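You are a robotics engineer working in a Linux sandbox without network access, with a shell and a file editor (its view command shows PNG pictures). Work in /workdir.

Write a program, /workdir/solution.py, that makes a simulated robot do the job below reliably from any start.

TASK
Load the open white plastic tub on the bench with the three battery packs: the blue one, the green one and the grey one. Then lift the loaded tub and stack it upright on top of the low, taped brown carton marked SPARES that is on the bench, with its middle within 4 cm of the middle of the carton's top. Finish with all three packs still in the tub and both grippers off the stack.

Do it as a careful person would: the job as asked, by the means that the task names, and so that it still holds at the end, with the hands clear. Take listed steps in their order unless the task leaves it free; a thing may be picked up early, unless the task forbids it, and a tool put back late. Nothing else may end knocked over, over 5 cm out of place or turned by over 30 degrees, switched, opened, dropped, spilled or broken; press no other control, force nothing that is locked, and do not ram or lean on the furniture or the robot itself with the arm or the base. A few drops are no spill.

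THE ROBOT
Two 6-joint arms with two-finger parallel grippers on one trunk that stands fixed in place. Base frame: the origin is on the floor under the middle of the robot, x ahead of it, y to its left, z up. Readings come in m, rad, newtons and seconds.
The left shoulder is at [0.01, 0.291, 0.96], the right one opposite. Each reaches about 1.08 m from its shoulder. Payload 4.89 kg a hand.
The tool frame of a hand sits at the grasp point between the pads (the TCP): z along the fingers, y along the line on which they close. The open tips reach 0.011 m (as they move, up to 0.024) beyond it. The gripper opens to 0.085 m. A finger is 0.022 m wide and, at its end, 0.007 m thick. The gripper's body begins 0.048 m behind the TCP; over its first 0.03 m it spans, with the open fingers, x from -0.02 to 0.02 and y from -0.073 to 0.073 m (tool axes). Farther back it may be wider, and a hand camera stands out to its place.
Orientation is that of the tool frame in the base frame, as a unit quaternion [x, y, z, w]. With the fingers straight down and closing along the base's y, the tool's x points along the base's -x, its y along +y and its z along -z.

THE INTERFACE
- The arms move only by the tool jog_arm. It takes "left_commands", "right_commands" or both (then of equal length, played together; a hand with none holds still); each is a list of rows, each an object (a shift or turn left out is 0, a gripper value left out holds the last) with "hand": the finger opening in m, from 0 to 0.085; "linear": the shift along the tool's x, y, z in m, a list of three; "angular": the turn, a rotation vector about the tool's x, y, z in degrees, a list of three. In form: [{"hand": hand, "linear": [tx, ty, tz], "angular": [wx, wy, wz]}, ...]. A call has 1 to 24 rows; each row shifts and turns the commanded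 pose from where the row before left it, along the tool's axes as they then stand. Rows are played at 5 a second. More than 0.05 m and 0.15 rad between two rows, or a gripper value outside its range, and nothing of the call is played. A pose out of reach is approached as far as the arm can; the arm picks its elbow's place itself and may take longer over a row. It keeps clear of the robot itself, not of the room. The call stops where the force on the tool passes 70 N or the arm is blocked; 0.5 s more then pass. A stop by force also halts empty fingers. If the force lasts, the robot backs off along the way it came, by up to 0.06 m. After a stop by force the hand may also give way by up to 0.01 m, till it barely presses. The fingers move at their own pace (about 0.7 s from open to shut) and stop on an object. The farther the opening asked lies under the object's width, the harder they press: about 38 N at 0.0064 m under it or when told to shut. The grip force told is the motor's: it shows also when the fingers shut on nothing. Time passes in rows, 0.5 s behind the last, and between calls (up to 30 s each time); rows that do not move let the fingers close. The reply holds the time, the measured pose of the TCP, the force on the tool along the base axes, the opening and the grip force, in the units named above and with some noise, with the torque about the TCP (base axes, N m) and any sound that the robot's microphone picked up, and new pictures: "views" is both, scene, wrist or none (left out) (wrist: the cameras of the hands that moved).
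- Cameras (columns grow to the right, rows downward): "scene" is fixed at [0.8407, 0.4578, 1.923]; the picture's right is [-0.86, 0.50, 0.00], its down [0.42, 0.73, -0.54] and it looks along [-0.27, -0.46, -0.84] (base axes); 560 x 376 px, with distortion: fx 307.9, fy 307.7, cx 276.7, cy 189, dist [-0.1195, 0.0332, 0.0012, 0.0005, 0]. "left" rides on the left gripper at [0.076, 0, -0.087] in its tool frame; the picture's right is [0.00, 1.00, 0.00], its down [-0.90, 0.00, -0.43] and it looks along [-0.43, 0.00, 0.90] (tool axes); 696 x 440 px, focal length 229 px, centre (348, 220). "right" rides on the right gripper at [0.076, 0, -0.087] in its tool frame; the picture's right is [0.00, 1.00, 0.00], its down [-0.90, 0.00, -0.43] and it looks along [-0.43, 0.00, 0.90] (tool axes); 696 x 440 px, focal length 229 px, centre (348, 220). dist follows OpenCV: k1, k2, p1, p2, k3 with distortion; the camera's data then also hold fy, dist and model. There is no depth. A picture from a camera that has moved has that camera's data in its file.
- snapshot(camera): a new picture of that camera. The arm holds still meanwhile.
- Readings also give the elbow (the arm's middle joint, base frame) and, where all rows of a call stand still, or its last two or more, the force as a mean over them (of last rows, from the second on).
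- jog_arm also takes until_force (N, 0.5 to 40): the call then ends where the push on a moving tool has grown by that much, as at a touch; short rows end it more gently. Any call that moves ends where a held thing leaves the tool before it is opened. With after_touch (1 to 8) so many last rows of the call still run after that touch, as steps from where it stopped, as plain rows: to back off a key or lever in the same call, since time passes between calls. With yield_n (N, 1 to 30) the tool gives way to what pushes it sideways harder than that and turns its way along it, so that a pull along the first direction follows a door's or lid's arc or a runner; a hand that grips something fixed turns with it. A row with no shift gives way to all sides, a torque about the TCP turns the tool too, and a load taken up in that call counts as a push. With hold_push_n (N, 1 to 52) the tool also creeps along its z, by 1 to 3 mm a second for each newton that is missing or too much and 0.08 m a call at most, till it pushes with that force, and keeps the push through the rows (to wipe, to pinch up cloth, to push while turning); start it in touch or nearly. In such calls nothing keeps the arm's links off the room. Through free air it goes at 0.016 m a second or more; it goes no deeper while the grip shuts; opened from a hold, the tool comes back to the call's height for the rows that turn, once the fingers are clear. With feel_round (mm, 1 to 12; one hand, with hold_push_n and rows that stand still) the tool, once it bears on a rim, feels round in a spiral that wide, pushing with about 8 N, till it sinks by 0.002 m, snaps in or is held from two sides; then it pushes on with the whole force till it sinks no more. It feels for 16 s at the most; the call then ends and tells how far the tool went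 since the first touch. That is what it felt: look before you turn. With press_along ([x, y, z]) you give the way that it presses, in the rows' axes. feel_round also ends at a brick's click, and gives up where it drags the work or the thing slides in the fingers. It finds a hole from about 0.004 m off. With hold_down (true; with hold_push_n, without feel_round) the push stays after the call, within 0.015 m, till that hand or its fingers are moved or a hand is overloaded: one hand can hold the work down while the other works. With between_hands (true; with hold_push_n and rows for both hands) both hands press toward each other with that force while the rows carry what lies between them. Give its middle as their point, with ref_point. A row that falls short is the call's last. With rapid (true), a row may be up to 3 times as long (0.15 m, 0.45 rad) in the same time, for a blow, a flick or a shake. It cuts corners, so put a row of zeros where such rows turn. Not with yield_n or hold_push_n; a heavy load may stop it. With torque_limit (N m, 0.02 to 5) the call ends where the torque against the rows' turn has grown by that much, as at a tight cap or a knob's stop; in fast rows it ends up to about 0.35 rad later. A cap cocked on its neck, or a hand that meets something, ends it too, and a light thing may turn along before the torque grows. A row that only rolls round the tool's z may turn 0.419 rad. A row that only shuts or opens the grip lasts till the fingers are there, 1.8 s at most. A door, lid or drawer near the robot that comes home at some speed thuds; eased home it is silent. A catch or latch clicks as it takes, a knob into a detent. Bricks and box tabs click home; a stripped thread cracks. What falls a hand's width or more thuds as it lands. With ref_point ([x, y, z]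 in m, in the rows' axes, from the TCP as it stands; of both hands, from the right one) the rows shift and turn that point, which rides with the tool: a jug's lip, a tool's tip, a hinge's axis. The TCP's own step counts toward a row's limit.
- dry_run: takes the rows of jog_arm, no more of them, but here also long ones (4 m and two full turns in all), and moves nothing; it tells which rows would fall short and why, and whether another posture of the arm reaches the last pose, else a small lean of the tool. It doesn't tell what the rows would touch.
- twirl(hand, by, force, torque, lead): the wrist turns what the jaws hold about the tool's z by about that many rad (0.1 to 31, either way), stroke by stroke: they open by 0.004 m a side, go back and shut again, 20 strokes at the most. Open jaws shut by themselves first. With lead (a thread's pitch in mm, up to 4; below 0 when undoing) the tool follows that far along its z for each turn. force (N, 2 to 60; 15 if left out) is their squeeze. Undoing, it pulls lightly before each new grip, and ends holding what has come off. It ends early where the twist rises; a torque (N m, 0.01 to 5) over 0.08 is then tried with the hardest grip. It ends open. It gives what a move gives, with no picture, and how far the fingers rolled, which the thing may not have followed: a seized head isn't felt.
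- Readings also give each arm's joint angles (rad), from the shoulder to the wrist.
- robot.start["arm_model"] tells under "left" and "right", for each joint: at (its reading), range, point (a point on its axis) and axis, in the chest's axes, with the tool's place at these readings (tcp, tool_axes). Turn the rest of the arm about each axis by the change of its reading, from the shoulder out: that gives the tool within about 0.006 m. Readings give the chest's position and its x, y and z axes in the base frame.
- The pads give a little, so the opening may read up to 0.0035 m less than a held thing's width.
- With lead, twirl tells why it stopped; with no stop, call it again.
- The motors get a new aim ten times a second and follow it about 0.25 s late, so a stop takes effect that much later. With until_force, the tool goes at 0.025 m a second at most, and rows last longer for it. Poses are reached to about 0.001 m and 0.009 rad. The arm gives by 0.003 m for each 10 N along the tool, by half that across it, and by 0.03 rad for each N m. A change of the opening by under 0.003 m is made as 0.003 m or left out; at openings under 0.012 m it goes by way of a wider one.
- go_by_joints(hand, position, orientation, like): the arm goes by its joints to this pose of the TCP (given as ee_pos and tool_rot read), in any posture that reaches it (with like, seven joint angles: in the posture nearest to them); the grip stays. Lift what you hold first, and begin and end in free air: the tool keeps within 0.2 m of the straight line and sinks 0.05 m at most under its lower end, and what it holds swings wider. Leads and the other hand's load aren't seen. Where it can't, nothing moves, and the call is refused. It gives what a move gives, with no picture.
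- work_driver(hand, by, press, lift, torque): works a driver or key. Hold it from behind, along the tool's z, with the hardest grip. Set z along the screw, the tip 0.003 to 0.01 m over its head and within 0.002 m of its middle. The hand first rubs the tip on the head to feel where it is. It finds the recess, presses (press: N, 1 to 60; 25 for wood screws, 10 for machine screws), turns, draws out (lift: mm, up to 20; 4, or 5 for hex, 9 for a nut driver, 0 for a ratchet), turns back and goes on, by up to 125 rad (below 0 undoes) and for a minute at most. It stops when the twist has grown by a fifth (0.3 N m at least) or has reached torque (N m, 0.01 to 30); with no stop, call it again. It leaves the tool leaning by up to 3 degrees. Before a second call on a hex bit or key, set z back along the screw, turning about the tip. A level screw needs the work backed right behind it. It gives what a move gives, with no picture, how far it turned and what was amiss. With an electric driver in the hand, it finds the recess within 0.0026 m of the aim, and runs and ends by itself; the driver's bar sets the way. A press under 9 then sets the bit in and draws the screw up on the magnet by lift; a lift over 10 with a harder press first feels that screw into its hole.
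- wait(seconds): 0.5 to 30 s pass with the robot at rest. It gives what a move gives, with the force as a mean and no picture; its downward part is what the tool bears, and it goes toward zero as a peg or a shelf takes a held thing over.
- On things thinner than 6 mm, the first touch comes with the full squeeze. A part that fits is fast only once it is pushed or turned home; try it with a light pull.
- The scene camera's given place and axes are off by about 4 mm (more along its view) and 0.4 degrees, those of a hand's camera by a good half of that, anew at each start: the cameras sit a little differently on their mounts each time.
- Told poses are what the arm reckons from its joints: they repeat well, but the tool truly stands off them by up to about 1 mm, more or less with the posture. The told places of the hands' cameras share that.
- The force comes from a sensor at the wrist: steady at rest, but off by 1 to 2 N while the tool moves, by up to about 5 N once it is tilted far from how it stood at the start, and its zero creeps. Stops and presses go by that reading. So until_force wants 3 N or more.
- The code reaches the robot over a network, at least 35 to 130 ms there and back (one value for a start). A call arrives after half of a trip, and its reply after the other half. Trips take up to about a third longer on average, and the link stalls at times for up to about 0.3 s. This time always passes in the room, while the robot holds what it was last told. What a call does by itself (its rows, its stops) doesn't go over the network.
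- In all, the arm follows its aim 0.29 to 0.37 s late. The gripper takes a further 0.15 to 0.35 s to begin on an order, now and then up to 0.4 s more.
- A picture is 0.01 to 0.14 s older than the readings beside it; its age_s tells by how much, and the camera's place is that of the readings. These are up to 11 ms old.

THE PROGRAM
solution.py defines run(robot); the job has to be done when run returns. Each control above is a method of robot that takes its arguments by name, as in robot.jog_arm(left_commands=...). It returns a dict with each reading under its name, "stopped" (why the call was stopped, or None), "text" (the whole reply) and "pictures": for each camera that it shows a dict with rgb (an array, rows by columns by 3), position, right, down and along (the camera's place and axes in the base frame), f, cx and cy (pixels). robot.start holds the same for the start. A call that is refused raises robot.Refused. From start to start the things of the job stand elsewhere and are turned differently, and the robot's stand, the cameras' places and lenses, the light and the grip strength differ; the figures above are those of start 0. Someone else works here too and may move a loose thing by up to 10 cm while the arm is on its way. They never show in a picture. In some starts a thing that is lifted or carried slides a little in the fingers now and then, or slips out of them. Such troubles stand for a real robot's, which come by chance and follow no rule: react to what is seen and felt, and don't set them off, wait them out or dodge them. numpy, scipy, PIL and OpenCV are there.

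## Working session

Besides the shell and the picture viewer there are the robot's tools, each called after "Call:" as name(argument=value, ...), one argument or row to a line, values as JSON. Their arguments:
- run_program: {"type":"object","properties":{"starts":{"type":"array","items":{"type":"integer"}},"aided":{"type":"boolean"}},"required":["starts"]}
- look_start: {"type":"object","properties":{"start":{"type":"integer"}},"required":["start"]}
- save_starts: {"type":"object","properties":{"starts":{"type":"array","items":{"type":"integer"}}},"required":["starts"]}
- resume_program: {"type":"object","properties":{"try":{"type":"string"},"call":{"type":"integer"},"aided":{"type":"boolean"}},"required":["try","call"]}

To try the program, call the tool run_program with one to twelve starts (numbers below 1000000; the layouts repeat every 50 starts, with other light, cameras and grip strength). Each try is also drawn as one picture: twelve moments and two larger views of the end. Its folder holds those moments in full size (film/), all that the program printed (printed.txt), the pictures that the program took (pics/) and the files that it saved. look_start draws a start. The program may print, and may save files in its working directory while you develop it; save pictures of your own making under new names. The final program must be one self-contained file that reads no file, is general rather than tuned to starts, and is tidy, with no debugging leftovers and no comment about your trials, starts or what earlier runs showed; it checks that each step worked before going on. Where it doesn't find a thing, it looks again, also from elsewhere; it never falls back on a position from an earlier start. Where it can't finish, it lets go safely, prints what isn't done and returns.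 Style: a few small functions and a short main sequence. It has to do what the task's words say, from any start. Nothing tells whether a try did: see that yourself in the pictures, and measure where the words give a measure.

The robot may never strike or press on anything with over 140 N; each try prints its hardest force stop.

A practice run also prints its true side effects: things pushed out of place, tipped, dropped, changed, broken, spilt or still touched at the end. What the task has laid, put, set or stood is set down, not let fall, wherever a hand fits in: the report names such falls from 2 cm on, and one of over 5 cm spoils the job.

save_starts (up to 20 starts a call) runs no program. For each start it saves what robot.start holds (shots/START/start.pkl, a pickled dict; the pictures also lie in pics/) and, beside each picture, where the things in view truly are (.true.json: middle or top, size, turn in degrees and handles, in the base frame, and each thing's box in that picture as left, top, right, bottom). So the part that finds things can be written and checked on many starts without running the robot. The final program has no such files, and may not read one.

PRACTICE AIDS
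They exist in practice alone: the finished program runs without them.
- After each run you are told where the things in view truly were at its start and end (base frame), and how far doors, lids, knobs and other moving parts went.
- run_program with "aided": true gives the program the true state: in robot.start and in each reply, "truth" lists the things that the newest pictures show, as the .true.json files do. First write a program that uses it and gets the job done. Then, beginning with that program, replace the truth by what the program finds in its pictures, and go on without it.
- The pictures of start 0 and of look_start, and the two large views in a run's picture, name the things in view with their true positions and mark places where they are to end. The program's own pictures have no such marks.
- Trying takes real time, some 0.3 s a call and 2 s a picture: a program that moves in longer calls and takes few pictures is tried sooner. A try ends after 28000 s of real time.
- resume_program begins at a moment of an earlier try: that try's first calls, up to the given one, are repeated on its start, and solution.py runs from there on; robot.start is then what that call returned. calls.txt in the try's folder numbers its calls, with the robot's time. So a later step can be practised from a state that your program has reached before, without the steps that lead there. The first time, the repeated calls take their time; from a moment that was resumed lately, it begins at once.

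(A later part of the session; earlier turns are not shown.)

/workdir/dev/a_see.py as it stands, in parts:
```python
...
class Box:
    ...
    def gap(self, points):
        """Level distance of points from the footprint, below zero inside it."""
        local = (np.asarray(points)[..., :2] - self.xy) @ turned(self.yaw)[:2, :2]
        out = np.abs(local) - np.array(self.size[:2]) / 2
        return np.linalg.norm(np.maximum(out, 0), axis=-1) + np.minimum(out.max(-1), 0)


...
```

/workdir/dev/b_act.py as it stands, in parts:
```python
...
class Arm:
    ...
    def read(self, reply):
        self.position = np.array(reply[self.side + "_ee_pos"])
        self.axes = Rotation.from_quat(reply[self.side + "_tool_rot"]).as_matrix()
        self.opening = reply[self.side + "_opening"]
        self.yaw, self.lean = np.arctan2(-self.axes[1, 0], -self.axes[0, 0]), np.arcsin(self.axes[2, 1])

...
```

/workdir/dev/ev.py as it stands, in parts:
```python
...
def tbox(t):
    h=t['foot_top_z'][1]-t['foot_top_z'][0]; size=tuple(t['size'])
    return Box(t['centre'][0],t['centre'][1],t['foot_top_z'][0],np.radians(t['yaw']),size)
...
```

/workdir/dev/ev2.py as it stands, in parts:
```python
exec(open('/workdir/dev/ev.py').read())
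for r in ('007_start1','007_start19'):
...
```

Call:
run_program(
  starts=[0,1,2,3,4,5,6,7,8,9,10,11],
  aided=true,
)

```text
start 0: the program ran to its end; ended at 478 s after 209 calls; force stops 0; side effects: none; picture: runs/008_start0/film.png
truly, at the start (base frame, m): battery pack middle [0.624, 0.136, 0.927], turned -63.0 degrees; storage tub middle [0.748, 0.042, 1.0], turned 95.0 degrees; battery pack middle [0.829, 0.288, 0.927], turned 130.0 degrees; battery pack middle [0.679, 0.282, 0.927], turned -77.0 degrees; cardboard box middle [0.688, -0.365, 0.955], turned -83.0 degrees
truly, at the end (base frame, m): battery pack middle [0.67, -0.417, 1.096], turned -10.0 degrees; storage tub middle [0.685, -0.363, 1.109], turned 81.0 degrees; battery pack middle [0.678, -0.416, 1.041], turned -8.0 degrees; cardboard box middle [0.688, -0.365, 0.955], turned -83.0 degrees; vice screw bar middle [0.536, 0.67, 0.946], turned to 0.0 degrees (shut 0.0, open 200.0); vice jaw middle [0.611, 0.67, 0.97], slid to 0.0 (shut 0.0, open 0.08); sanding block middle [0.69, 0.46, 0.915], turned -85.0 degrees
truly, parts that move: vice screw bar turns from 0 (shut) to 200 (open) degrees: 0 at the start, 0 to 0 on the way, 0 at the end; vice jaw slides from 0 (shut) to 80 (open) mm: 0 at the start, 0 to 0 on the way, 0 at the end; servo tester switch slides from 0 (shut) to 10 (open) mm: 0 at the start, 0 to 0 on the way, 0 at the end; sweep key slides from 0 (shut) to 2 (open) mm: -0 at the start, -0 to -0 on the way, -0 at the end; servo dial turns from 0 (shut) to 120 (open) degrees: 0 at the start, 0 to 0 on the way, 0 at the end; servo horn turns from -70 (shut) to 70 (open) degrees: 22 at the start, 22 to 22 on the way, 22 at the end; test key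 slides from 0 (shut) to 2 (open) mm: -0 at the start, -0 to -0 on the way, -0 at the end; output key slides from 0 (shut) to 2 (open) mm: -0 at the start, -0 to -0 on the way, -0 at the end
Setback: no arm can take the tub to where it is needed
Setback: stopped in row 8 (right hand): the held thing left the tool; the commanded pose is now the measured one
Done: the loaded tub stands on the carton.

start 1: the program ran to its end; ended at 1009 s after 397 calls; force stops 0; side effects: none; picture: runs/008_start1/film.png
truly, at the start (base frame, m): battery pack middle [0.634, 0.059, 0.927], turned -116.0 degrees; storage tub middle [0.656, -0.182, 1.0], turned 81.0 degrees; battery pack middle [0.777, 0.185, 0.927], turned 66.0 degrees; battery pack middle [0.668, 0.231, 0.927], turned -88.0 degrees; cardboard box middle [0.69, -0.444, 0.955], turned -97.0 degrees
truly, at the end (base frame, m): battery pack middle [0.649, 0.013, 0.931], turned 2.0 degrees; storage tub middle [0.653, -0.02, 1.0], turned 93.0 degrees; battery pack middle [0.658, -0.038, 0.922], turned -178.0 degrees; battery pack middle [0.662, -0.099, 0.922], turned 0.0 degrees; cardboard box middle [0.69, -0.444, 0.955], turned -97.0 degrees; drive gear middle [0.905, 0.05, 0.907], turned -90.0 degrees; servo horn middle [0.941, 0.171, 0.958], turned to 22.0 degrees (shut -70.0, open 70.0); vice screw bar middle [0.536, 0.62, 0.946], turned to 0.0 degrees (shut 0.0, open 200.0); vice jaw middle [0.611, 0.62, 0.97], slid to 0.0 (shut 0.0, open 0.08); sweep key middle [0.9, 0.228, 0.934], slid to -0.0 (shut 0.0, open 0.002); servo tester middle [0.935, 0.22, 0.927], turned -90.0 degrees; hand brush middle [0.878, -0.291, 0.939], turned -90.0 degrees; servo dial middle [0.929, 0.259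, 0.943], turned to 0.0 degrees (shut 0.0, open 120.0); servo tester switch middle [0.901, 0.294, 0.938], slid to 0.0 (shut 0.0, open 0.01); screwdriver middle [0.956, -0.273, 0.906], turned -119.0 degrees; steel rule middle [1.09, 0.018, 0.901], turned -151.0 degrees
truly, parts that move: vice screw bar turns from 0 (shut) to 200 (open) degrees: 0 at the start, 0 to 0 on the way, 0 at the end; vice jaw slides from 0 (shut) to 80 (open) mm: 0 at the start, 0 to 0 on the way, 0 at the end; servo tester switch slides from 0 (shut) to 10 (open) mm: 0 at the start, 0 to 0 on the way, 0 at the end; servo dial turns from 0 (shut) to 120 (open) degrees: 0 at the start, 0 to 0 on the way, 0 at the end; sweep key slides from 0 (shut) to 2 (open) mm: -0 at the start, -0 to -0 on the way, -0 at the end; test key slides from 0 (shut) to 2 (open) mm: -0 at the start, -0 to -0 on the way, -0 at the end; servo horn turns from -70 (shut) to 70 (open) degrees: 22 at the start, 22 to 22 on the way, 22 at the end; voltage dial turns from 0 (shut) to 120 (open) degrees: 0 at the start, 0 to 0 on the way, 0 at the end
Setback: no arm can take the tub to where it is needed
Setback: the brown thing is not where it was
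Setback: the brown thing is not where it was
Setback: the brown thing is not where it was
Setback: the brown thing is not where it was
Setback: the brown thing is not where it was
Setback: the brown thing is not where it was
Setback: the brown thing is not where it was
Not done: the brown thing is not where it was

start 2: the program ran to its end; ended at 260 s after 108 calls; force stops 0; side effects: none; picture: runs/008_start2/film.png
truly, at the start (base frame, m): battery pack middle [0.672, 0.2, 0.927], turned 61.0 degrees; storage tub middle [0.685, 0.001, 1.0], turned -64.0 degrees; battery pack middle [0.777, 0.324, 0.927], turned -4.0 degrees; battery pack middle [0.607, 0.306, 0.927], turned 179.0 degrees; cardboard box middle [0.636, -0.399, 0.955], turned 81.0 degrees
truly, at the end (base frame, m): battery pack middle [0.64, -0.391, 1.096], turned -154.0 degrees; storage tub middle [0.639, -0.392, 1.109], turned -64.0 degrees; cardboard box middle [0.636, -0.399, 0.955], turned 81.0 degrees; vice jaw middle [0.561, 0.67, 0.97], slid to 0.0 (shut 0.0, open 0.08); vice screw bar middle [0.486, 0.67, 0.946], turned to 0.0 degrees (shut 0.0, open 200.0); sanding block middle [0.64, 0.46, 0.915], turned -85.0 degrees
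truly, parts that move: vice jaw slides from 0 (shut) to 80 (open) mm: 0 at the start, 0 to 0 on the way, 0 at the end; vice screw bar turns from 0 (shut) to 200 (open) degrees: 0 at the start, 0 to 0 on the way, 0 at the end; servo tester switch slides from 0 (shut) to 10 (open) mm: 0 at the start, 0 to 0 on the way, 0 at the end; servo dial turns from 0 (shut) to 120 (open) degrees: 0 at the start, 0 to 0 on the way, 0 at the end; servo horn turns from -70 (shut) to 70 (open) degrees: 22 at the start, 22 to 22 on the way, 22 at the end; voltage dial turns from 0 (shut) to 120 (open) degrees: 0 at the start, 0 to 0 on the way, 0 at the end; sweep key slides from 0 (shut) to 2 (open) mm: -0 at the start, -0 to -0 on the way, -0 at the end; test key slides from 0 (shut) to 2 (open) mm: -0 at the start, -0 to -0 on the way, -0 at the end
Done: the loaded tub stands on the carton.

start 3: the program ran to its end; ended at 386 s after 157 calls; force stops 0; side effects: none; picture: runs/008_start3/film.png
truly, at the start (base frame, m): battery pack middle [0.688, 0.232, 0.927], turned 51.0 degrees; storage tub middle [0.71, -0.108, 1.0], turned -140.0 degrees; battery pack middle [0.775, 0.193, 0.927], turned -117.0 degrees; battery pack middle [0.731, 0.336, 0.927], turned -17.0 degrees; cardboard box middle [0.72, -0.37, 0.955], turned -90.0 degrees
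truly, at the end (base frame, m): storage tub middle [0.719, -0.374, 1.109], turned -95.0 degrees; battery pack middle [0.722, -0.37, 1.096], turned -5.0 degrees; cardboard box middle [0.72, -0.37, 0.955], turned -90.0 degrees; vice screw bar middle [0.536, 0.67, 0.946], turned to 0.0 degrees (shut 0.0, open 200.0); vice jaw middle [0.611, 0.67, 0.97], slid to 0.0 (shut 0.0, open 0.08); sanding block middle [0.69, 0.46, 0.915], turned -85.0 degrees
truly, parts that move: vice screw bar turns from 0 (shut) to 200 (open) degrees: 0 at the start, 0 to 0 on the way, 0 at the end; vice jaw slides from 0 (shut) to 80 (open) mm: 0 at the start, 0 to 0 on the way, 0 at the end; servo tester switch slides from 0 (shut) to 10 (open) mm: 0 at the start, 0 to 0 on the way, 0 at the end; sweep key slides from 0 (shut) to 2 (open) mm: -0 at the start, -0 to -0 on the way, -0 at the end; servo dial turns from 0 (shut) to 120 (open) degrees: 0 at the start, 0 to 0 on the way, 0 at the end; servo horn turns from -70 (shut) to 70 (open) degrees: 22 at the start, 22 to 22 on the way, 22 at the end; test key slides from 0 (shut) to 2 (open) mm: -0 at the start, -0 to -0 on the way, -0 at the end; output key slides from 0 (shut) to 2 (open) mm: -0 at the start, -0 to -0 on the way, -0 at the end
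Setback: the grey thing is not where it was
Done: the loaded tub stands on the carton.

start 4: the program ran to its end; ended at 932 s after 397 calls; force stops 0; side effects: none; picture: runs/008_start4/film.png
truly, at the start (base frame, m): battery pack middle [0.663, 0.12, 0.927], turned -121.0 degrees; storage tub middle [0.658, -0.059, 1.0], turned 115.0 degrees; battery pack middle [0.733, 0.24, 0.927], turned -151.0 degrees; battery pack middle [0.636, 0.348, 0.927], turned -157.0 degrees; cardboard box middle [0.65, -0.452, 0.955], turned 174.0 degrees
truly, at the end (base frame, m): battery pack middle [0.604, -0.092, 0.986], turned 11.0 degrees; storage tub middle [0.604, -0.089, 1.0], turned 100.0 degrees; battery pack middle [0.616, -0.164, 0.922], turned -169.0 degrees; battery pack middle [0.608, -0.089, 0.931], turned -167.0 degrees; cardboard box middle [0.65, -0.452, 0.955], turned 174.0 degrees; hand brush middle [0.828, -0.24, 0.939], turned -90.0 degrees; drive gear middle [0.855, 0.1, 0.907], turned -90.0 degrees; vice jaw middle [0.561, 0.67, 0.97], slid to 0.0 (shut 0.0, open 0.08); vice screw bar middle [0.486, 0.67, 0.946], turned to 0.0 degrees (shut 0.0, open 200.0); screwdriver middle [0.906, -0.223, 0.906], turned -119.0 degrees; sanding block middle [0.64, 0.46, 0.915], turned -85.0 degrees; servo horn middle [0.891, 0.221, 0.958], turned to 22.0 degrees (shut -70.0, open 70.0); side plug middle [1.032, -0.188, 0.946], turned -90.0 degrees; left board plug middle [1.045, -0.205, 1.004], turned -90.0 degrees; screwdriver middle [0.873, -0.398, 0.91], turned -145.0 degrees; right board plug middle [1.037, -0.238, 1.001], turned -90.0 degrees
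truly, parts that move: vice jaw slides from 0 (shut) to 80 (open) mm: 0 at the start, 0 to 0 on the way, 0 at the end; vice screw bar turns from 0 (shut) to 200 (open) degrees: 0 at the start, 0 to 0 on the way, 0 at the end; servo tester switch slides from 0 (shut) to 10 (open) mm: 0 at the start, 0 to 0 on the way, 0 at the end; servo dial turns from 0 (shut) to 120 (open) degrees: 0 at the start, 0 to 0 on the way, 0 at the end; servo horn turns from -70 (shut) to 70 (open) degrees: 22 at the start, 22 to 22 on the way, 22 at the end; voltage dial turns from 0 (shut) to 120 (open) degrees: 0 at the start, 0 to 0 on the way, 0 at the end; output key slides from 0 (shut) to 2 (open) mm: -0 at the start, -0 to -0 on the way, -0 at the end; sweep key slides from 0 (shut) to 2 (open) mm: -0 at the start, -0 to -0 on the way, -0 at the end
Setback: the green pack is not in the fingers
Setback: the white thing is not where it was
Setback: the white thing is not where it was
Setback: the brown thing is not where it was
Setback: the brown thing is not where it was
Setback: the brown thing is not where it was
Setback: the brown thing is not where it was
Setback: the brown thing is not where it was
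Not done: the brown thing is not where it was

start 5: the program ran to its end; ended at 1000 s after 399 calls; force stops 0; side effects: none; picture: runs/008_start5/film.png
truly, at the start (base frame, m): battery pack middle [0.652, 0.246, 0.927], turned -8.0 degrees; storage tub middle [0.722, -0.135, 1.0], turned 172.0 degrees; battery pack middle [0.768, 0.192, 0.927], turned -152.0 degrees; battery pack middle [0.727, 0.324, 0.927], turned -153.0 degrees; cardboard box middle [0.709, -0.348, 0.955], turned -104.0 degrees
truly, at the end (base frame, m): battery pack middle [0.784, 0.04, 0.922], turned -115.0 degrees; storage tub middle [0.704, 0.074, 1.0], turned 156.0 degrees; battery pack middle [0.708, 0.071, 0.986], turned 65.0 degrees; battery pack middle [0.7, 0.072, 0.931], turned 65.0 degrees; cardboard box middle [0.709, -0.348, 0.955], turned -104.0 degrees; drive gear middle [0.905, 0.1, 0.907], turned -90.0 degrees; servo horn middle [0.941, 0.221, 0.958], turned to 22.0 degrees (shut -70.0, open 70.0); vice screw bar middle [0.536, 0.67, 0.946], turned to 0.0 degrees (shut 0.0, open 200.0); vice jaw middle [0.611, 0.67, 0.97], slid to 0.0 (shut 0.0, open 0.08); sweep key middle [0.9, 0.278, 0.934], slid to -0.0 (shut 0.0, open 0.002); hand brush middle [0.878, -0.241, 0.939], turned -90.0 degrees; servo tester middle [0.935, 0.27, 0.927], turned -90.0 degrees; servo dial middle [0.929, 0.309, 0.943], turned to 0.0 degrees (shut 0.0, open 120.0); screwdriver middle [0.956, -0.223, 0.906], turned -119.0 degrees; servo tester switch middle [0.901, 0.344, 0.938], slid to 0.0 (shut 0.0, open 0.01); sanding block middle [0.69, 0.46, 0.915], turned -85.0 degrees
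truly, parts that move: vice screw bar turns from 0 (shut) to 200 (open) degrees: 0 at the start, 0 to 0 on the way, 0 at the end; vice jaw slides from 0 (shut) to 80 (open) mm: 0 at the start, 0 to 0 on the way, 0 at the end; servo tester switch slides from 0 (shut) to 10 (open) mm: 0 at the start, 0 to 0 on the way, 0 at the end; sweep key slides from 0 (shut) to 2 (open) mm: -0 at the start, -0 to -0 on the way, -0 at the end; servo dial turns from 0 (shut) to 120 (open) degrees: 0 at the start, 0 to 0 on the way, 0 at the end; servo horn turns from -70 (shut) to 70 (open) degrees: 22 at the start, 22 to 22 on the way, 22 at the end; test key slides from 0 (shut) to 2 (open) mm: -0 at the start, -0 to -0 on the way, -0 at the end; output key slides from 0 (shut) to 2 (open) mm: -0 at the start, -0 to -0 on the way, -0 at the end
Setback: no arm can take the tub to where it is needed
Setback: the tub did not come to stand
Setback: the blue thing is not where it was
Setback: the brown thing is not where it was
Setback: the brown thing is not where it was
Setback: the brown thing is not where it was
Setback: the brown thing is not where it was
Setback: the brown thing is not where it was
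Not done: the brown thing is not where it was

start 6: the program ran to its end; ended at 651 s after 286 calls; force stops 0; side effects: none; picture: runs/008_start6/film.png
truly, at the start (base frame, m): battery pack middle [0.543, 0.058, 0.927], turned -81.0 degrees; storage tub middle [0.603, -0.244, 1.0], turned 175.0 degrees; battery pack middle [0.662, 0.135, 0.927], turned 59.0 degrees; battery pack middle [0.579, 0.299, 0.927], turned -63.0 degrees; cardboard box middle [0.614, -0.453, 0.955], turned 86.0 degrees
truly, at the end (base frame, m): storage tub middle [0.611, -0.449, 1.11], turned -95.0 degrees; cardboard box middle [0.614, -0.453, 0.955], turned 86.0 degrees; vice jaw middle [0.511, 0.62, 0.97], slid to 0.0 (shut 0.0, open 0.08); vice screw bar middle [0.436, 0.62, 0.946], turned to 0.0 degrees (shut 0.0, open 200.0); sanding block middle [0.59, 0.41, 0.915], turned -85.0 degrees
truly, parts that move: vice jaw slides from 0 (shut) to 80 (open) mm: 0 at the start, 0 to 0 on the way, 0 at the end; vice screw bar turns from 0 (shut) to 200 (open) degrees: 0 at the start, 0 to 0 on the way, 0 at the end; servo tester switch slides from 0 (shut) to 10 (open) mm: 0 at the start, 0 to 0 on the way, 0 at the end; servo dial turns from 0 (shut) to 120 (open) degrees: 0 at the start, 0 to 0 on the way, 0 at the end; sweep key slides from 0 (shut) to 2 (open) mm: -0 at the start, -0 to -0 on the way, -0 at the end; servo horn turns from -70 (shut) to 70 (open) degrees: 22 at the start, 22 to 22 on the way, 22 at the end; voltage dial turns from 0 (shut) to 120 (open) degrees: 0 at the start, 0 to 0 on the way, 0 at the end; test key slides from 0 (shut) to 2 (open) mm: -0 at the start, -0 to -0 on the way, -0 at the end
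Setback: the blue thing is not where it was
Setback: the brown thing is not where it was
Setback: stopped in row 6 (right hand): the held thing left the tool; the commanded pose is now the measured one
Setback: the brown thing is not where it was
Done: the loaded tub stands on the carton.

start 7: the program ran to its end; ended at 486 s after 209 calls; force stops 0; side effects: none; picture: runs/008_start7/film.png
truly, at the start (base frame, m): battery pack middle [0.579, 0.214, 0.927], turned 85.0 degrees; storage tub middle [0.62, -0.07, 1.0], turned -93.0 degrees; battery pack middle [0.75, 0.272, 0.927], turned 172.0 degrees; battery pack middle [0.668, 0.209, 0.927], turned 5.0 degrees; cardboard box middle [0.646, -0.396, 0.955], turned -85.0 degrees
truly, at the end (base frame, m): battery pack middle [0.64, -0.415, 1.041], turned 173.0 degrees; storage tub middle [0.645, -0.391, 1.11], turned -93.0 degrees; battery pack middle [0.641, -0.47, 1.032], turned -3.0 degrees; cardboard box middle [0.646, -0.396, 0.955], turned -85.0 degrees; vice jaw middle [0.561, 0.62, 0.97], slid to 0.0 (shut 0.0, open 0.08); vice screw bar middle [0.486, 0.62, 0.946], turned to 0.0 degrees (shut 0.0, open 200.0); sanding block middle [0.64, 0.41, 0.915], turned -85.0 degrees
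truly, parts that move: vice jaw slides from 0 (shut) to 80 (open) mm: 0 at the start, 0 to 0 on the way, 0 at the end; vice screw bar turns from 0 (shut) to 200 (open) degrees: 0 at the start, 0 to 0 on the way, 0 at the end; servo tester switch slides from 0 (shut) to 10 (open) mm: 0 at the start, 0 to 0 on the way, 0 at the end; servo dial turns from 0 (shut) to 120 (open) degrees: 0 at the start, 0 to 0 on the way, 0 at the end; sweep key slides from 0 (shut) to 2 (open) mm: -0 at the start, -0 to -0 on the way, -0 at the end; servo horn turns from -70 (shut) to 70 (open) degrees: 22 at the start, 22 to 22 on the way, 22 at the end; test key slides from 0 (shut) to 2 (open) mm: -0 at the start, -0 to -0 on the way, -0 at the end; output key slides from 0 (shut) to 2 (open) mm: -0 at the start, -0 to -0 on the way, -0 at the end
Setback: the blue thing is not where it was
Setback: the brown thing is not where it was
Setback: the upright tub or the carton is not to be seen
Done: the loaded tub stands on the carton.

start 8: the program ran to its end; ended at 963 s after 410 calls; force stops 0; side effects: none; picture: runs/008_start8/film.png
truly, at the start (base frame, m): battery pack middle [0.812, 0.288, 0.927], turned 59.0 degrees; storage tub middle [0.715, -0.085, 1.0], turned 10.0 degrees; battery pack middle [0.818, 0.374, 0.927], turned 27.0 degrees; battery pack middle [0.635, 0.386, 0.927], turned -78.0 degrees; cardboard box middle [0.673, -0.406, 0.955], turned 179.0 degrees
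truly, at the end (base frame, m): battery pack middle [0.671, -0.048, 0.922], turned -20.0 degrees; storage tub middle [0.693, 0.026, 1.0], turned 72.0 degrees; battery pack middle [0.694, 0.017, 0.986], turned -19.0 degrees; battery pack middle [0.698, 0.021, 0.931], turned -16.0 degrees; cardboard box middle [0.673, -0.406, 0.955], turned 179.0 degrees; drive gear middle [0.905, 0.15, 0.907], turned -90.0 degrees; vice screw bar middle [0.536, 0.72, 0.946], turned to 0.0 degrees (shut 0.0, open 200.0); hand brush middle [0.878, -0.191, 0.939], turned -90.0 degrees; vice jaw middle [0.611, 0.72, 0.97], slid to 0.0 (shut 0.0, open 0.08); servo horn middle [0.941, 0.271, 0.958], turned to 22.0 degrees (shut -70.0, open 70.0); sweep key middle [0.9, 0.328, 0.934], slid to -0.0 (shut 0.0, open 0.002); screwdriver middle [0.956, -0.173, 0.906], turned -119.0 degrees; sanding block middle [0.69, 0.51, 0.915], turned -85.0 degrees; servo tester middle [0.935, 0.32, 0.927], turned -90.0 degrees; servo dial middle [0.929, 0.359, 0.943], turned to 0.0 degrees (shut 0.0, open 120.0)
truly, parts that move: vice screw bar turns from 0 (shut) to 200 (open) degrees: 0 at the start, 0 to 0 on the way, 0 at the end; vice jaw slides from 0 (shut) to 80 (open) mm: 0 at the start, 0 to 0 on the way, 0 at the end; servo tester switch slides from 0 (shut) to 10 (open) mm: 0 at the start, 0 to 0 on the way, 0 at the end; sweep key slides from 0 (shut) to 2 (open) mm: -0 at the start, -0 to -0 on the way, -0 at the end; servo dial turns from 0 (shut) to 120 (open) degrees: 0 at the start, 0 to 0 on the way, 0 at the end; servo horn turns from -70 (shut) to 70 (open) degrees: 22 at the start, 22 to 22 on the way, 22 at the end; test key slides from 0 (shut) to 2 (open) mm: -0 at the start, -0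 to -0 on the way, -0 at the end; flux remover bottle trigger turns from 0 (shut) to 20 (open) degrees: -0 at the start, -0 to -0 on the way, -0 at the end
Setback: the brown thing is not where it was
Setback: the brown thing is not where it was
Setback: the brown thing is not where it was
Setback: the brown thing is not where it was
Setback: the brown thing is not where it was
Setback: the brown thing is not where it was
Setback: the brown thing is not where it was
Setback: the brown thing is not where it was
Not done: the brown thing is not where it was

start 9: the program ran to its end; ended at 911 s after 378 calls; force stops 0; side effects: none; picture: runs/008_start9/film.png
truly, at the start (base frame, m): battery pack middle [0.784, 0.302, 0.927], turned 169.0 degrees; storage tub middle [0.639, -0.029, 1.0], turned -49.0 degrees; battery pack middle [0.622, 0.225, 0.927], turned -29.0 degrees; battery pack middle [0.642, 0.33, 0.927], turned -144.0 degrees; cardboard box middle [0.644, -0.352, 0.955], turned 167.0 degrees
truly, at the end (base frame, m): battery pack middle [0.636, -0.036, 0.931], turned -139.0 degrees; storage tub middle [0.634, -0.037, 1.0], turned -49.0 degrees; battery pack middle [0.687, -0.095, 0.922], turned 45.0 degrees; battery pack middle [0.605, -0.002, 0.931], turned -138.0 degrees; cardboard box middle [0.644, -0.352, 0.955], turned 167.0 degrees; hand brush middle [0.828, -0.24, 0.939], turned -90.0 degrees; vice jaw middle [0.561, 0.67, 0.97], slid to 0.0 (shut 0.0, open 0.08); vice screw bar middle [0.486, 0.67, 0.946], turned to 0.0 degrees (shut 0.0, open 200.0); drive gear middle [0.855, 0.1, 0.907], turned -90.0 degrees; screwdriver middle [0.906, -0.223, 0.906], turned -119.0 degrees; sanding block middle [0.64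, 0.46, 0.915], turned -85.0 degrees; servo horn middle [0.891, 0.221, 0.958], turned to 22.0 degrees (shut -70.0, open 70.0); sweep key middle [0.85, 0.278, 0.934], slid to -0.0 (shut 0.0, open 0.002)
truly, parts that move: vice jaw slides from 0 (shut) to 80 (open) mm: 0 at the start, 0 to 0 on the way, 0 at the end; vice screw bar turns from 0 (shut) to 200 (open) degrees: 0 at the start, 0 to 0 on the way, 0 at the end; servo dial turns from 0 (shut) to 120 (open) degrees: 0 at the start, 0 to 0 on the way, 0 at the end; voltage dial turns from 0 (shut) to 120 (open) degrees: 0 at the start, 0 to 0 on the way, 0 at the end; servo tester switch slides from 0 (shut) to 10 (open) mm: 0 at the start, 0 to 0 on the way, 0 at the end; sweep key slides from 0 (shut) to 2 (open) mm: -0 at the start, -0 to -0 on the way, -0 at the end; servo horn turns from -70 (shut) to 70 (open) degrees: 22 at the start, 22 to 22 on the way, 22 at the end; test key slides from 0 (shut) to 2 (open) mm: -0 at the start, -0 to -0 on the way, -0 at the end
Setback: the blue thing is not where it was
Setback: the brown thing is not where it was
Setback: the brown thing is not where it was
Setback: the brown thing is not where it was
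Setback: the brown thing is not where it was
Setback: the brown thing is not where it was
Setback: the brown thing is not where it was
Setback: the brown thing is not where it was
Not done: the brown thing is not where it was

start 10: the program ran to its end; ended at 360 s after 149 calls; force stops 0; side effects: none; picture: runs/008_start10/film.png
truly, at the start (base frame, m): battery pack middle [0.614, 0.158, 0.927], turned -138.0 degrees; storage tub middle [0.656, -0.045, 1.0], turned -98.0 degrees; battery pack middle [0.714, 0.165, 0.927], turned 9.0 degrees; battery pack middle [0.609, 0.314, 0.927], turned 152.0 degrees; cardboard box middle [0.646, -0.311, 0.955], turned 97.0 degrees
truly, at the end (base frame, m): storage tub middle [0.643, -0.305, 1.109], turned -99.0 degrees; cardboard box middle [0.646, -0.311, 0.955], turned 97.0 degrees; vice jaw middle [0.561, 0.67, 0.97], slid to 0.0 (shut 0.0, open 0.08); vice screw bar middle [0.486, 0.67, 0.946], turned to 0.0 degrees (shut 0.0, open 200.0); sanding block middle [0.64, 0.46, 0.915], turned -85.0 degrees
truly, parts that move: vice jaw slides from 0 (shut) to 80 (open) mm: 0 at the start, 0 to 0 on the way, 0 at the end; vice screw bar turns from 0 (shut) to 200 (open) degrees: 0 at the start, 0 to 0 on the way, 0 at the end; servo tester switch slides from 0 (shut) to 10 (open) mm: 0 at the start, 0 to 0 on the way, 0 at the end; servo dial turns from 0 (shut) to 120 (open) degrees: 0 at the start, 0 to 0 on the way, 0 at the end; sweep key slides from 0 (shut) to 2 (open) mm: -0 at the start, -0 to -0 on the way, -0 at the end; servo horn turns from -70 (shut) to 70 (open) degrees: 22 at the start, 22 to 22 on the way, 22 at the end; voltage dial turns from 0 (shut) to 120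 (open) degrees: 0 at the start, 0 to 0 on the way, 0 at the end; test key slides from 0 (shut) to 2 (open) mm: -0 at the start, -0 to -0 on the way, -0 at the end
Setback: stopped in row 7 (left hand): the held thing left the tool; the commanded pose is now the measured one
Done: the loaded tub stands on the carton.

start 11: the program ran to its end; ended at 682 s after 249 calls; force stops 0; side effects: none; picture: runs/008_start11/film.png
truly, at the start (base frame, m): battery pack middle [0.684, 0.081, 0.927], turned -44.0 degrees; storage tub middle [0.707, -0.091, 1.0], turned 180.0 degrees; battery pack middle [0.708, 0.279, 0.927], turned 88.0 degrees; battery pack middle [0.769, 0.121, 0.927], turned -95.0 degrees; cardboard box middle [0.684, -0.385, 0.955], turned -85.0 degrees
truly, at the end (base frame, m): battery pack middle [0.708, -0.086, 0.931], turned 89.0 degrees; storage tub middle [0.707, -0.091, 1.0], turned 180.0 degrees; battery pack middle [0.708, 0.279, 0.927], turned 88.0 degrees; battery pack middle [0.769, 0.121, 0.927], turned -95.0 degrees; cardboard box middle [0.684, -0.385, 0.955], turned -85.0 degrees; vice screw bar middle [0.536, 0.67, 0.946], turned to 0.0 degrees (shut 0.0, open 200.0); vice jaw middle [0.611, 0.67, 0.97], slid to 0.0 (shut 0.0, open 0.08); sanding block middle [0.69, 0.46, 0.915], turned -85.0 degrees
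truly, parts that move: vice screw bar turns from 0 (shut) to 200 (open) degrees: 0 at the start, 0 to 0 on the way, 0 at the end; vice jaw slides from 0 (shut) to 80 (open) mm: 0 at the start, 0 to 0 on the way, 0 at the end; servo tester switch slides from 0 (shut) to 10 (open) mm: 0 at the start, 0 to 0 on the way, 0 at the end; sweep key slides from 0 (shut) to 2 (open) mm: -0 at the start, -0 to -0 on the way, -0 at the end; servo dial turns from 0 (shut) to 120 (open) degrees: 0 at the start, 0 to 0 on the way, 0 at the end; servo horn turns from -70 (shut) to 70 (open) degrees: 22 at the start, 22 to 22 on the way, 22 at the end; test key slides from 0 (shut) to 2 (open) mm: -0 at the start, -0 to -0 on the way, -0 at the end; output key slides from 0 (shut) to 2 (open) mm: -0 at the start, -0 to -0 on the way, -0 at the end
Setback: the blue thing is not where it was
Setback: stopped in row 6 (right hand): the held thing left the tool; the commanded pose is now the measured one
Setback: no arm can take the tub to where it is needed
Setback: no arm can take the tub to where it is needed
Setback: no arm can take the tub to where it is needed
Setback: no arm can take the tub to where it is needed
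Setback: no arm can take the tub to where it is needed
Setback: no arm can take the tub to where it is needed
Not done: no arm can take the tub to where it is needed
```

```bash
cd /workdir && cat > dev/why.py <<'EOF'
import sys,re
# why.py run pattern before after [max]
run,pat,b,a=sys.argv[1],sys.argv[2],int(sys.argv[3]),int(sys.argv[4]); mx=int(sys.argv[5]) if len(sys.argv)>5 else 1
L=[re.sub(r' +',' ',l.rstrip())[:130] for l in open(f'/workdir/runs/{run}/dev.txt')]
idx=[i for i,l in enumerate(L) if re.search(pat,l)][:mx]
print('==',run)
last=-1
for i in idx:
    for l in L[max(i-b,last+1,0):i+a+1]: print(l)
    last=i+a; print('--')
EOF
for s in 3 5 6 7 9 11; do python3 dev/why.py 008_start$s 'SETBACK.*(blue|grey) thing' 6 0; done; python3 dev/why.py 008_start4 'SETBACK.*(green|white)' 9 0 3
```

```text
== 008_start3
>> load_pack ['left', 'grey']
 89.1 look 7 reach_pack left [0.7331 0.3336 1.1609] yaw -17.2 0.0525
 find confirm grey 0.80 other 0.24 (0.7307 0.3342 f0.8966 y-18.1 h0.055)
 97.0 TRUTH pack [0.789, 0.296, 0.927] -20.0 tilt 0 [0.9, 0.955]
 97.9 look 8 reach_pack left [0.7308 0.3339 1.015 ] yaw -18.2 0.0525
 find confirm grey 0.75 other 0.14 (0.7957 0.2935 f0.8970 y-19.0 h0.055)
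!! SETBACK load_pack the grey thing is not where it was
--
== 008_start5
>> load_pack ['left', 'blue']
 307.6 look 29 reach_pack left [0.652 0.2467 1.1603] yaw -8.1 0.052
 find confirm blue 0.95 other 0.00 (0.6515 0.2447 f0.8962 y-8.6 h0.055)
 314.7 TRUTH pack [0.712, 0.294, 0.927] -10.0 tilt 0 [0.9, 0.955]
 315.7 look 30 reach_pack left [0.6513 0.2455 1.0153] yaw -9.1 0.052
 find confirm blue 0.04 other 0.04 (0.6757 0.2720 f0.9064 y-62.2 h0.055)
!! SETBACK load_pack the blue thing is not where it was
--
== 008_start6
 91.3 look 8 reach_pack right [0.5409 0.0567 1.1598] yaw 97.5 0.0524
 find confirm blue 0.95 other 0.00 (0.5420 0.0562 f0.8970 y-81.1 h0.055)
 98.2 TRUTH pack [0.552, -0.001, 0.927] -81.0 tilt 0 [0.9, 0.955]
 99.1 TRUTH pack [0.558, -0.04, 0.927] -81.0 tilt 0 [0.9, 0.955]
 99.1 look 9 reach_pack right [0.5427 0.0566 1.0148] yaw 99.1 0.0524
 find confirm blue 0.99 other 0.30 (0.5578 -0.0428 f0.9007 y-80.7 h0.055)
!! SETBACK load_pack the blue thing is not where it was
--
== 008_start7
>> load_pack ['right', 'blue']
 148.9 look 12 reach_pack right [0.5592 0.1926 1.1599] yaw 83.2 0.0521
 find confirm blue 0.98 other 0.00 (0.5763 0.2097 f0.9071 y84.9 h0.055)
 155.9 TRUTH pack [0.596, 0.119, 0.927] 84.0 tilt 0 [0.9, 0.955]
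 156.8 look 13 reach_pack right [0.5771 0.21 1.015 ] yaw 85.1 0.0523
 find confirm blue 0.96 other 0.00 (0.5945 0.1170 f0.8996 y84.4 h0.055)
!! SETBACK load_pack the blue thing is not where it was
--
== 008_start9
>> load_pack ['left', 'blue']
 53.0 look 4 reach_pack left [0.7854 0.3026 1.1612] yaw -11.0 0.0525
 find confirm blue 0.95 other 0.30 (0.7852 0.3030 f0.8985 y-10.3 h0.055)
 61.1 TRUTH pack [0.72, 0.279, 0.927] 171.0 tilt 0 [0.9, 0.955]
 62.0 look 5 reach_pack left [0.7847 0.3036 1.0149] yaw -10.6 0.0525
 find confirm blue 0.94 other 0.33 (0.7202 0.2792 f0.8989 y-8.6 h0.055)
!! SETBACK load_pack the blue thing is not where it was
--
== 008_start11
 53.1 look 4 reach_pack right [0.6765 0.074 1.1611] yaw -43.7 0.0524
 find confirm blue 0.95 other 0.12 (0.6860 0.0790 f0.8947 y-43.7 h0.055)
 60.2 TRUTH pack [0.679, 0.143, 0.927] -47.0 tilt 0 [0.9, 0.955]
 61.2 TRUTH pack [0.676, 0.172, 0.927] -47.0 tilt 0 [0.9, 0.955]
 61.2 look 5 reach_pack right [0.6863 0.0792 1.0156] yaw -43.7 0.0524
 find confirm blue 0.95 other 0.34 (0.6775 0.1692 f0.8955 y-47.4 h0.055)
!! SETBACK load_pack the blue thing is not where it was
--
== 008_start4
 find look_into blue 0.00 other 0.00 (0.6233 -0.0022 f0.9015 y-79.9 h0.055)
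 find look_into green 0.00 other 0.00 (0.6233 -0.0022 f0.9015 y-79.9 h0.055)
 find look_into grey 0.55 other 0.31 (0.6200 -0.0535 f0.8966 y9.5 h0.055)
>> load_pack ['left', 'green']
 126.6 look 11 reach_pack left [0.7392 0.2387 1.1584] yaw 28.5 0.0518
 find confirm green 0.94 other 0.00 (0.7362 0.2402 f0.9000 y28.8 h0.055)
 134.3 look 12 reach_pack left [0.7364 0.2404 1.0148] yaw 28.8 0.0518
 find confirm green 0.93 other 0.35 (0.7360 0.2405 f0.8985 y28.8 h0.055)
 136.3 TRUTH pack [0.779, 0.169, 0.927] -146.0 tilt 0 [0.9, 0.955]
!! SETBACK load_pack the green pack is not in the fingers
--
 259.7 TRUTH pack [0.62, -0.058, 0.931] -168.0 tilt 0 [0.904, 0.959]
 266.5 look 25 look_into left [ 0.6193 -0.058 1.1601] yaw 100.1 0.0853
 find look_into blue 0.00 other 0.00 (0.6268 -0.0902 f0.9086 y13.6 h0.055)
 find look_into green 0.15 other 0.15 (0.6313 -0.1315 f0.8921 y11.1 h0.036)
 find look_into grey 0.86 other 0.61 (0.6305 -0.1337 f0.9161 y11.7 h0.070)
>> shift_plan []
>> move_tub []
 276.6 look 26 move_tub left [ 0.5765 -0.0659 1.2599] yaw -79.9 0.0403
 find confirm white 0.54 other 0.47 (0.6043 0.0085 f0.8955 y-79.6 h0.200)
!! SETBACK move_tub the white thing is not where it was
--
 find survey blue 0.89 other 0.32 (0.6650 0.1197 f0.9004 y61.0 h0.055)
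 340.4 look 35 look_into right [ 0.6186 -0.0596 1.1581] yaw -80.2 0.0853
 find look_into blue 0.00 other 0.00 (0.6223 -0.1332 f0.8933 y11.5 h0.055)
 find look_into green 0.40 other 0.24 (0.6260 -0.1415 f0.8940 y11.9 h0.036)
 find look_into grey 0.68 other 0.36 (0.6168 -0.0620 f0.9030 y13.2 h0.055)
>> shift_plan []
>> move_tub []
 353.3 look 36 move_tub left [ 0.5771 -0.0684 1.261 ] yaw -80.1 0.0396
 find confirm white 0.51 other 0.49 (0.5985 -0.0625 f0.9038 y89.9 h0.200)
!! SETBACK move_tub the white thing is not where it was
--
```

```bash
cd /workdir && for s in 0 6 10 11; do python3 dev/why.py 008_start$s 'SETBACK.*held' 5 0; done; python3 dev/why.py 008_start5 'SETBACK.*stand' 16 0;  python3 dev/why.py 008_start7 'SETBACK.*upright' 4 4; for s in 0 1 2 3 4 5 6 7 8 9 10; do grep -B1 "confirm brown" runs/008_start$s/dev.txt | head -2 | tr -s ' ' | tr '\n' ' '; echo; done
```

```text
== 008_start0
 344.8 jog_arm ['stopped in row 8 (right hand): the held thing left the tool; the commanded pose is now the measured one']
 344.8 TRUTH pack [0.635, -0.091, 0.986] -9.0 tilt 0 [0.959, 1.014]
 344.8 TRUTH tub [0.65, -0.037, 1.0] 81.0 tilt 0 [0.9, 1.1]
 344.8 TRUTH pack [0.65, -0.041, 0.931] 171.0 tilt 0 [0.904, 0.959]
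 344.8 TRUTH pack [0.644, -0.09, 0.931] -8.0 tilt 0 [0.904, 0.959]
!! SETBACK move_tub stopped in row 8 (right hand): the held thing left the tool; the commanded pose is now the measured one
--
== 008_start6
 419.4 jog_arm ['stopped in row 6 (right hand): the held thing left the tool; the commanded pose is now the measured one']
 419.4 TRUTH pack [0.636, -0.001, 0.931] -5.0 tilt 0 [0.904, 0.959]
 419.4 TRUTH tub [0.635, -0.047, 1.0] -95.0 tilt 0 [0.9, 1.1]
 419.4 TRUTH pack [0.633, -0.053, 0.931] 169.0 tilt 0 [0.904, 0.959]
 419.4 TRUTH pack [0.631, -0.094, 0.931] -7.0 tilt 0 [0.904, 0.959]
!! SETBACK move_tub stopped in row 6 (right hand): the held thing left the tool; the commanded pose is now the measured one
--
== 008_start10
 212.8 TRUTH pack [0.713, 0.167, 1.151] 10.0 tilt 0 [1.123, 1.179]
 215.0 jog_arm ['heard: thud', 'stopped in row 7 (left hand): the held thing left the tool; the commanded pose is now the measured
 215.0 TRUTH pack [0.636, -0.046, 0.931] 172.0 tilt 0 [0.904, 0.959]
 215.0 TRUTH tub [0.644, -0.026, 1.0] -98.0 tilt 0 [0.9, 1.1]
 215.0 TRUTH pack [0.662, 0.036, 0.939] -61.0 tilt 90 [0.904, 0.974]
!! SETBACK load_pack stopped in row 7 (left hand): the held thing left the tool; the commanded pose is now the measured one
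--
== 008_start11
 153.7 look 15 reach_pack right [0.6778 0.1697 1.0154] yaw -47.0 0.0524
 find confirm blue 0.97 other 0.25 (0.6775 0.1705 f0.8959 y-47.0 h0.055)
 160.1 TRUTH pack [0.677, 0.173, 0.927] -47.0 tilt 0 [0.9, 0.955]
 161.7 jog_arm ['stopped in row 6 (right hand): the held thing left the tool; the commanded pose is now the measured one']
 161.7 TRUTH pack [0.665, 0.164, 0.927] -50.0 tilt 0 [0.9, 0.955]
!! SETBACK load_pack stopped in row 6 (right hand): the held thing left the tool; the commanded pose is now the measured one
--
== 008_start5
 find survey brown 0.77 other 0.46 (0.7088 -0.3485 f0.8981 y76.0 h0.110)
 find survey blue 0.92 other 0.31 (0.6525 0.2462 f0.8966 y-7.8 h0.055)
 find survey green 0.88 other 0.25 (0.7688 0.1917 f0.8966 y28.4 h0.055)
 find survey grey 0.66 other 0.25 (0.7280 0.3235 f0.8977 y26.3 h0.055)
>> shift_plan []
>> move_tub []
 117.8 look 12 move_tub right [ 0.7143 -0.1799 1.2589] yaw -8.0 0.0405
 find confirm white 0.78 other 0.43 (0.7230 -0.1350 f0.8985 y-8.1 h0.200)
 121.2 look 13 move_tub right [ 0.7164 -0.1776 1.1349] yaw -8.5 0.0405
 127.2 TRUTH tub [0.722, -0.135, 1.014] 172.0 tilt 1 [0.913, 1.115]
 131.7 TRUTH tub [0.72, 0.09, 1.001] 172.0 tilt 0 [0.901, 1.101]
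 133.0 jog_arm ["stopped in row 2 (right hand): the force on the tool changed by as much as was asked; the commanded pose now lies
 133.0 TRUTH tub [0.719, 0.09, 1.0] 172.0 tilt 0 [0.9, 1.1]
 138.1 TRUTH tub [0.723, -0.133, 1.001] 172.0 tilt 1 [0.9, 1.102]
 139.2 jog_arm ["stopped in row 2 (right hand): the force on the tool changed by as much as was asked; the commanded pose now lies
 139.2 TRUTH tub [0.723, -0.135, 1.0] 172.0 tilt 0 [0.9, 1.101]
!! SETBACK move_tub the tub did not come to stand
--
== 008_start7
>> survey []
 find survey white 0.10 other 0.08 (0.6440 -0.4942 f0.9060 y87.3 h0.200)
 find survey white 0.71 other 0.15 (0.6415 -0.3900 f1.0156 y87.4 h0.200)
 find survey brown 0.26 other 0.21 (0.6373 -0.3255 f0.9008 y-87.1 h0.110)
!! SETBACK survey the upright tub or the carton is not to be seen
>> survey []
 find survey white 0.08 other 0.07 (0.6480 -0.3595 f0.8831 y87.2 h0.200)
 find survey white 0.55 other 0.15 (0.6438 -0.3900 f1.0160 y87.7 h0.200)
 find survey brown 0.66 other 0.19 (0.6428 -0.3957 f0.9041 y-85.5 h0.110)
--
 432.6 look 44 move_tub right [ 0.644 -0.3582 1.2139] yaw 80.6 0.0028  find confirm brown 0.93 other 0.50 (0.6885 -0.3682 f0.8996 y-83.0 h0.110) 
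 342.3 look 30 move_tub right [ 0.7329 -0.4376 1.2162] yaw -82.9 0.0028  find confirm brown 0.70 other 0.35 (0.7643 -0.3312 f0.8974 y-89.7 h0.110) 
 212.3 look 18 move_tub right [ 0.6006 -0.417 1.2145] yaw -64.3 0.0029  find confirm brown 0.98 other 0.54 (0.6398 -0.4025 f0.8966 y82.0 h0.110) 
 343.9 look 31 move_tub right [ 0.6784 -0.3654 1.2176] yaw 85.1 0.0032  find confirm brown 0.93 other 0.92 (0.7190 -0.3650 f0.8963 y-89.7 h0.110) 
 522.5 look 55 move_tub right [ 0.6959 -0.447 1.2164] yaw -79.7 0.0029  find confirm brown 0.96 other 0.56 (0.6415 -0.4507 f0.8962 y84.2 h0.110) 
 565.3 look 53 move_tub right [ 0.6925 -0.3882 1.2129] yaw -24.1 0.0027  find confirm brown 0.98 other 0.79 (0.7083 -0.3415 f0.9026 y-13.8 h0.110) 
 328.5 look 32 move_tub right [ 0.6544 -0.4575 1.2141] yaw 85.5 0.0027  find confirm brown 0.71 other 0.59 (0.6160 -0.4512 f0.9056 y-3.7 h0.110) 
 299.5 look 29 move_tub right [ 0.6876 -0.3986 1.2149] yaw 86.7 0.0029  find confirm brown 0.54 other 0.27 (0.7208 -0.3320 f0.8966 y0.3 h0.110) 
 242.6 look 21 move_tub right [ 0.6349 -0.394 1.2172] yaw 71.8 0.0027  find confirm brown 0.97 other 0.26 (0.6793 -0.4030 f0.8978 y89.4 h0.110) 
 300.7 look 28 move_tub right [ 0.6116 -0.3817 1.2153] yaw -49.4 0.0029  find confirm brown 0.98 other 0.36 (0.6455 -0.3612 f0.8906 y77.7 h0.110) 
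 314.1 look 28 move_tub right [ 0.6002 -0.3005 1.2135] yaw 81.0 0.0029  find confirm brown 0.97 other 0.83 (0.6418 -0.3120 f0.9019 y-82.4 h0.110) 
```

```bash
cd /workdir && python3 - <<'EOF'
exec(open('/workdir/dev/ev.py').read())
ims=[]
for s in range(12):
    D=pickle.load(open(f'runs/008_start{s}/log.pkl','rb'))
    L=[(i,e) for i,e in enumerate(D['log']) if e['tag']=='look_into']
    two=[x for x in L if sum(t['name']=='battery pack' and tbox([u for u in x[1]['truth'] if u['name']=='storage tub'][0]).gap(np.array(t['centre']))<0 for t in x[1]['truth'])==2]
    for i,e in (two[:1] or L[:1]):
        im=cv2.imdecode(e['pic']['rgb'],1)[0:340,258:438].copy(); cv2.putText(im,f'{s}:{i}',(2,12),0,0.45,(255,0,0),1); ims.append(im)
cv2.imwrite('/tmp/m.png',np.vstack([np.hstack(ims[:6]),np.hstack(ims[6:])])[...,::-1])
EOF
python3 dev/why.py 008_start2 'look .* load_pack' 1 14 2 | grep -v "find look"
```

```text
== 008_start2
 67.2 TRUTH pack [0.69, 0.001, 1.151] -153.0 tilt 1 [1.123, 1.179]
 67.2 look 6 load_pack left [ 0.6864 -0.0012 1.1834] yaw 26.9 0.036
 find confirm white 0.84 other 0.24 (0.6815 -0.0010 f0.9041 y-63.9 h0.200)
 68.8 TRUTH pack [0.686, 0.002, 1.151] -154.0 tilt 1 [1.124, 1.179]
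 76.2 TRUTH pack [0.685, 0.002, 0.987] -154.0 tilt 0 [0.959, 1.015]
 78.5 TRUTH pack [0.683, 0.001, 0.931] -154.0 tilt 0 [0.904, 0.959]
 85.3 look 7 look_into left [ 0.6827 -0.0017 1.1598] yaw 116.1 0.0851
>> load_pack ['left', 'green']
 93.4 look 8 reach_pack left [0.7763 0.3229 1.1599] yaw -4.7 0.0524
 find confirm green 0.94 other 0.12 (0.7735 0.3245 f0.9034 y-4.1 h0.055)
 101.4 look 9 reach_pack left [0.7731 0.3244 1.0151] yaw -3.7 0.0524
 find confirm green 0.93 other 0.47 (0.7750 0.3247 f0.9034 y-4.6 h0.055)
 107.8 TRUTH pack [0.777, 0.325, 0.927] -5.0 tilt 0 [0.9, 0.955]
--
 114.0 TRUTH pack [0.684, 0.0, 1.153] 26.0 tilt 1 [1.125, 1.181]
 114.0 look 10 load_pack left [ 0.6826 -0.0014 1.1852] yaw 26.1 0.036
 find confirm white 0.82 other 0.42 (0.6815 -0.0010 f0.9041 y-63.9 h0.200)
 116.4 TRUTH pack [0.703, -0.039, 1.151] 26.0 tilt 5 [1.122, 1.181]
 123.6 TRUTH pack [0.703, -0.04, 0.99] 26.0 tilt 5 [0.96, 1.019]
 125.9 TRUTH tub [0.685, 0.0, 1.0] -64.0 tilt 0 [0.9, 1.1]
 125.9 TRUTH pack [0.718, -0.072, 0.922] 27.0 tilt 90 [0.904, 0.94]
 125.9 TRUTH pack [0.684, 0.001, 0.931] -154.0 tilt 0 [0.904, 0.959]
 132.7 look 11 look_into left [ 6.8200e-01 -7.0000e-04 1.1597e+00] yaw 116.4 0.0851
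>> load_pack ['left', 'blue']
 144.4 look 12 reach_pack left [0.6663 0.1984 1.1599] yaw -119.9 0.0524
 find confirm blue 0.96 other 0.00 (0.6762 0.2027 f0.9090 y60.6 h0.055)
 152.3 look 13 reach_pack left [0.6762 0.2027 1.0148] yaw -119.3 0.0524
--
```

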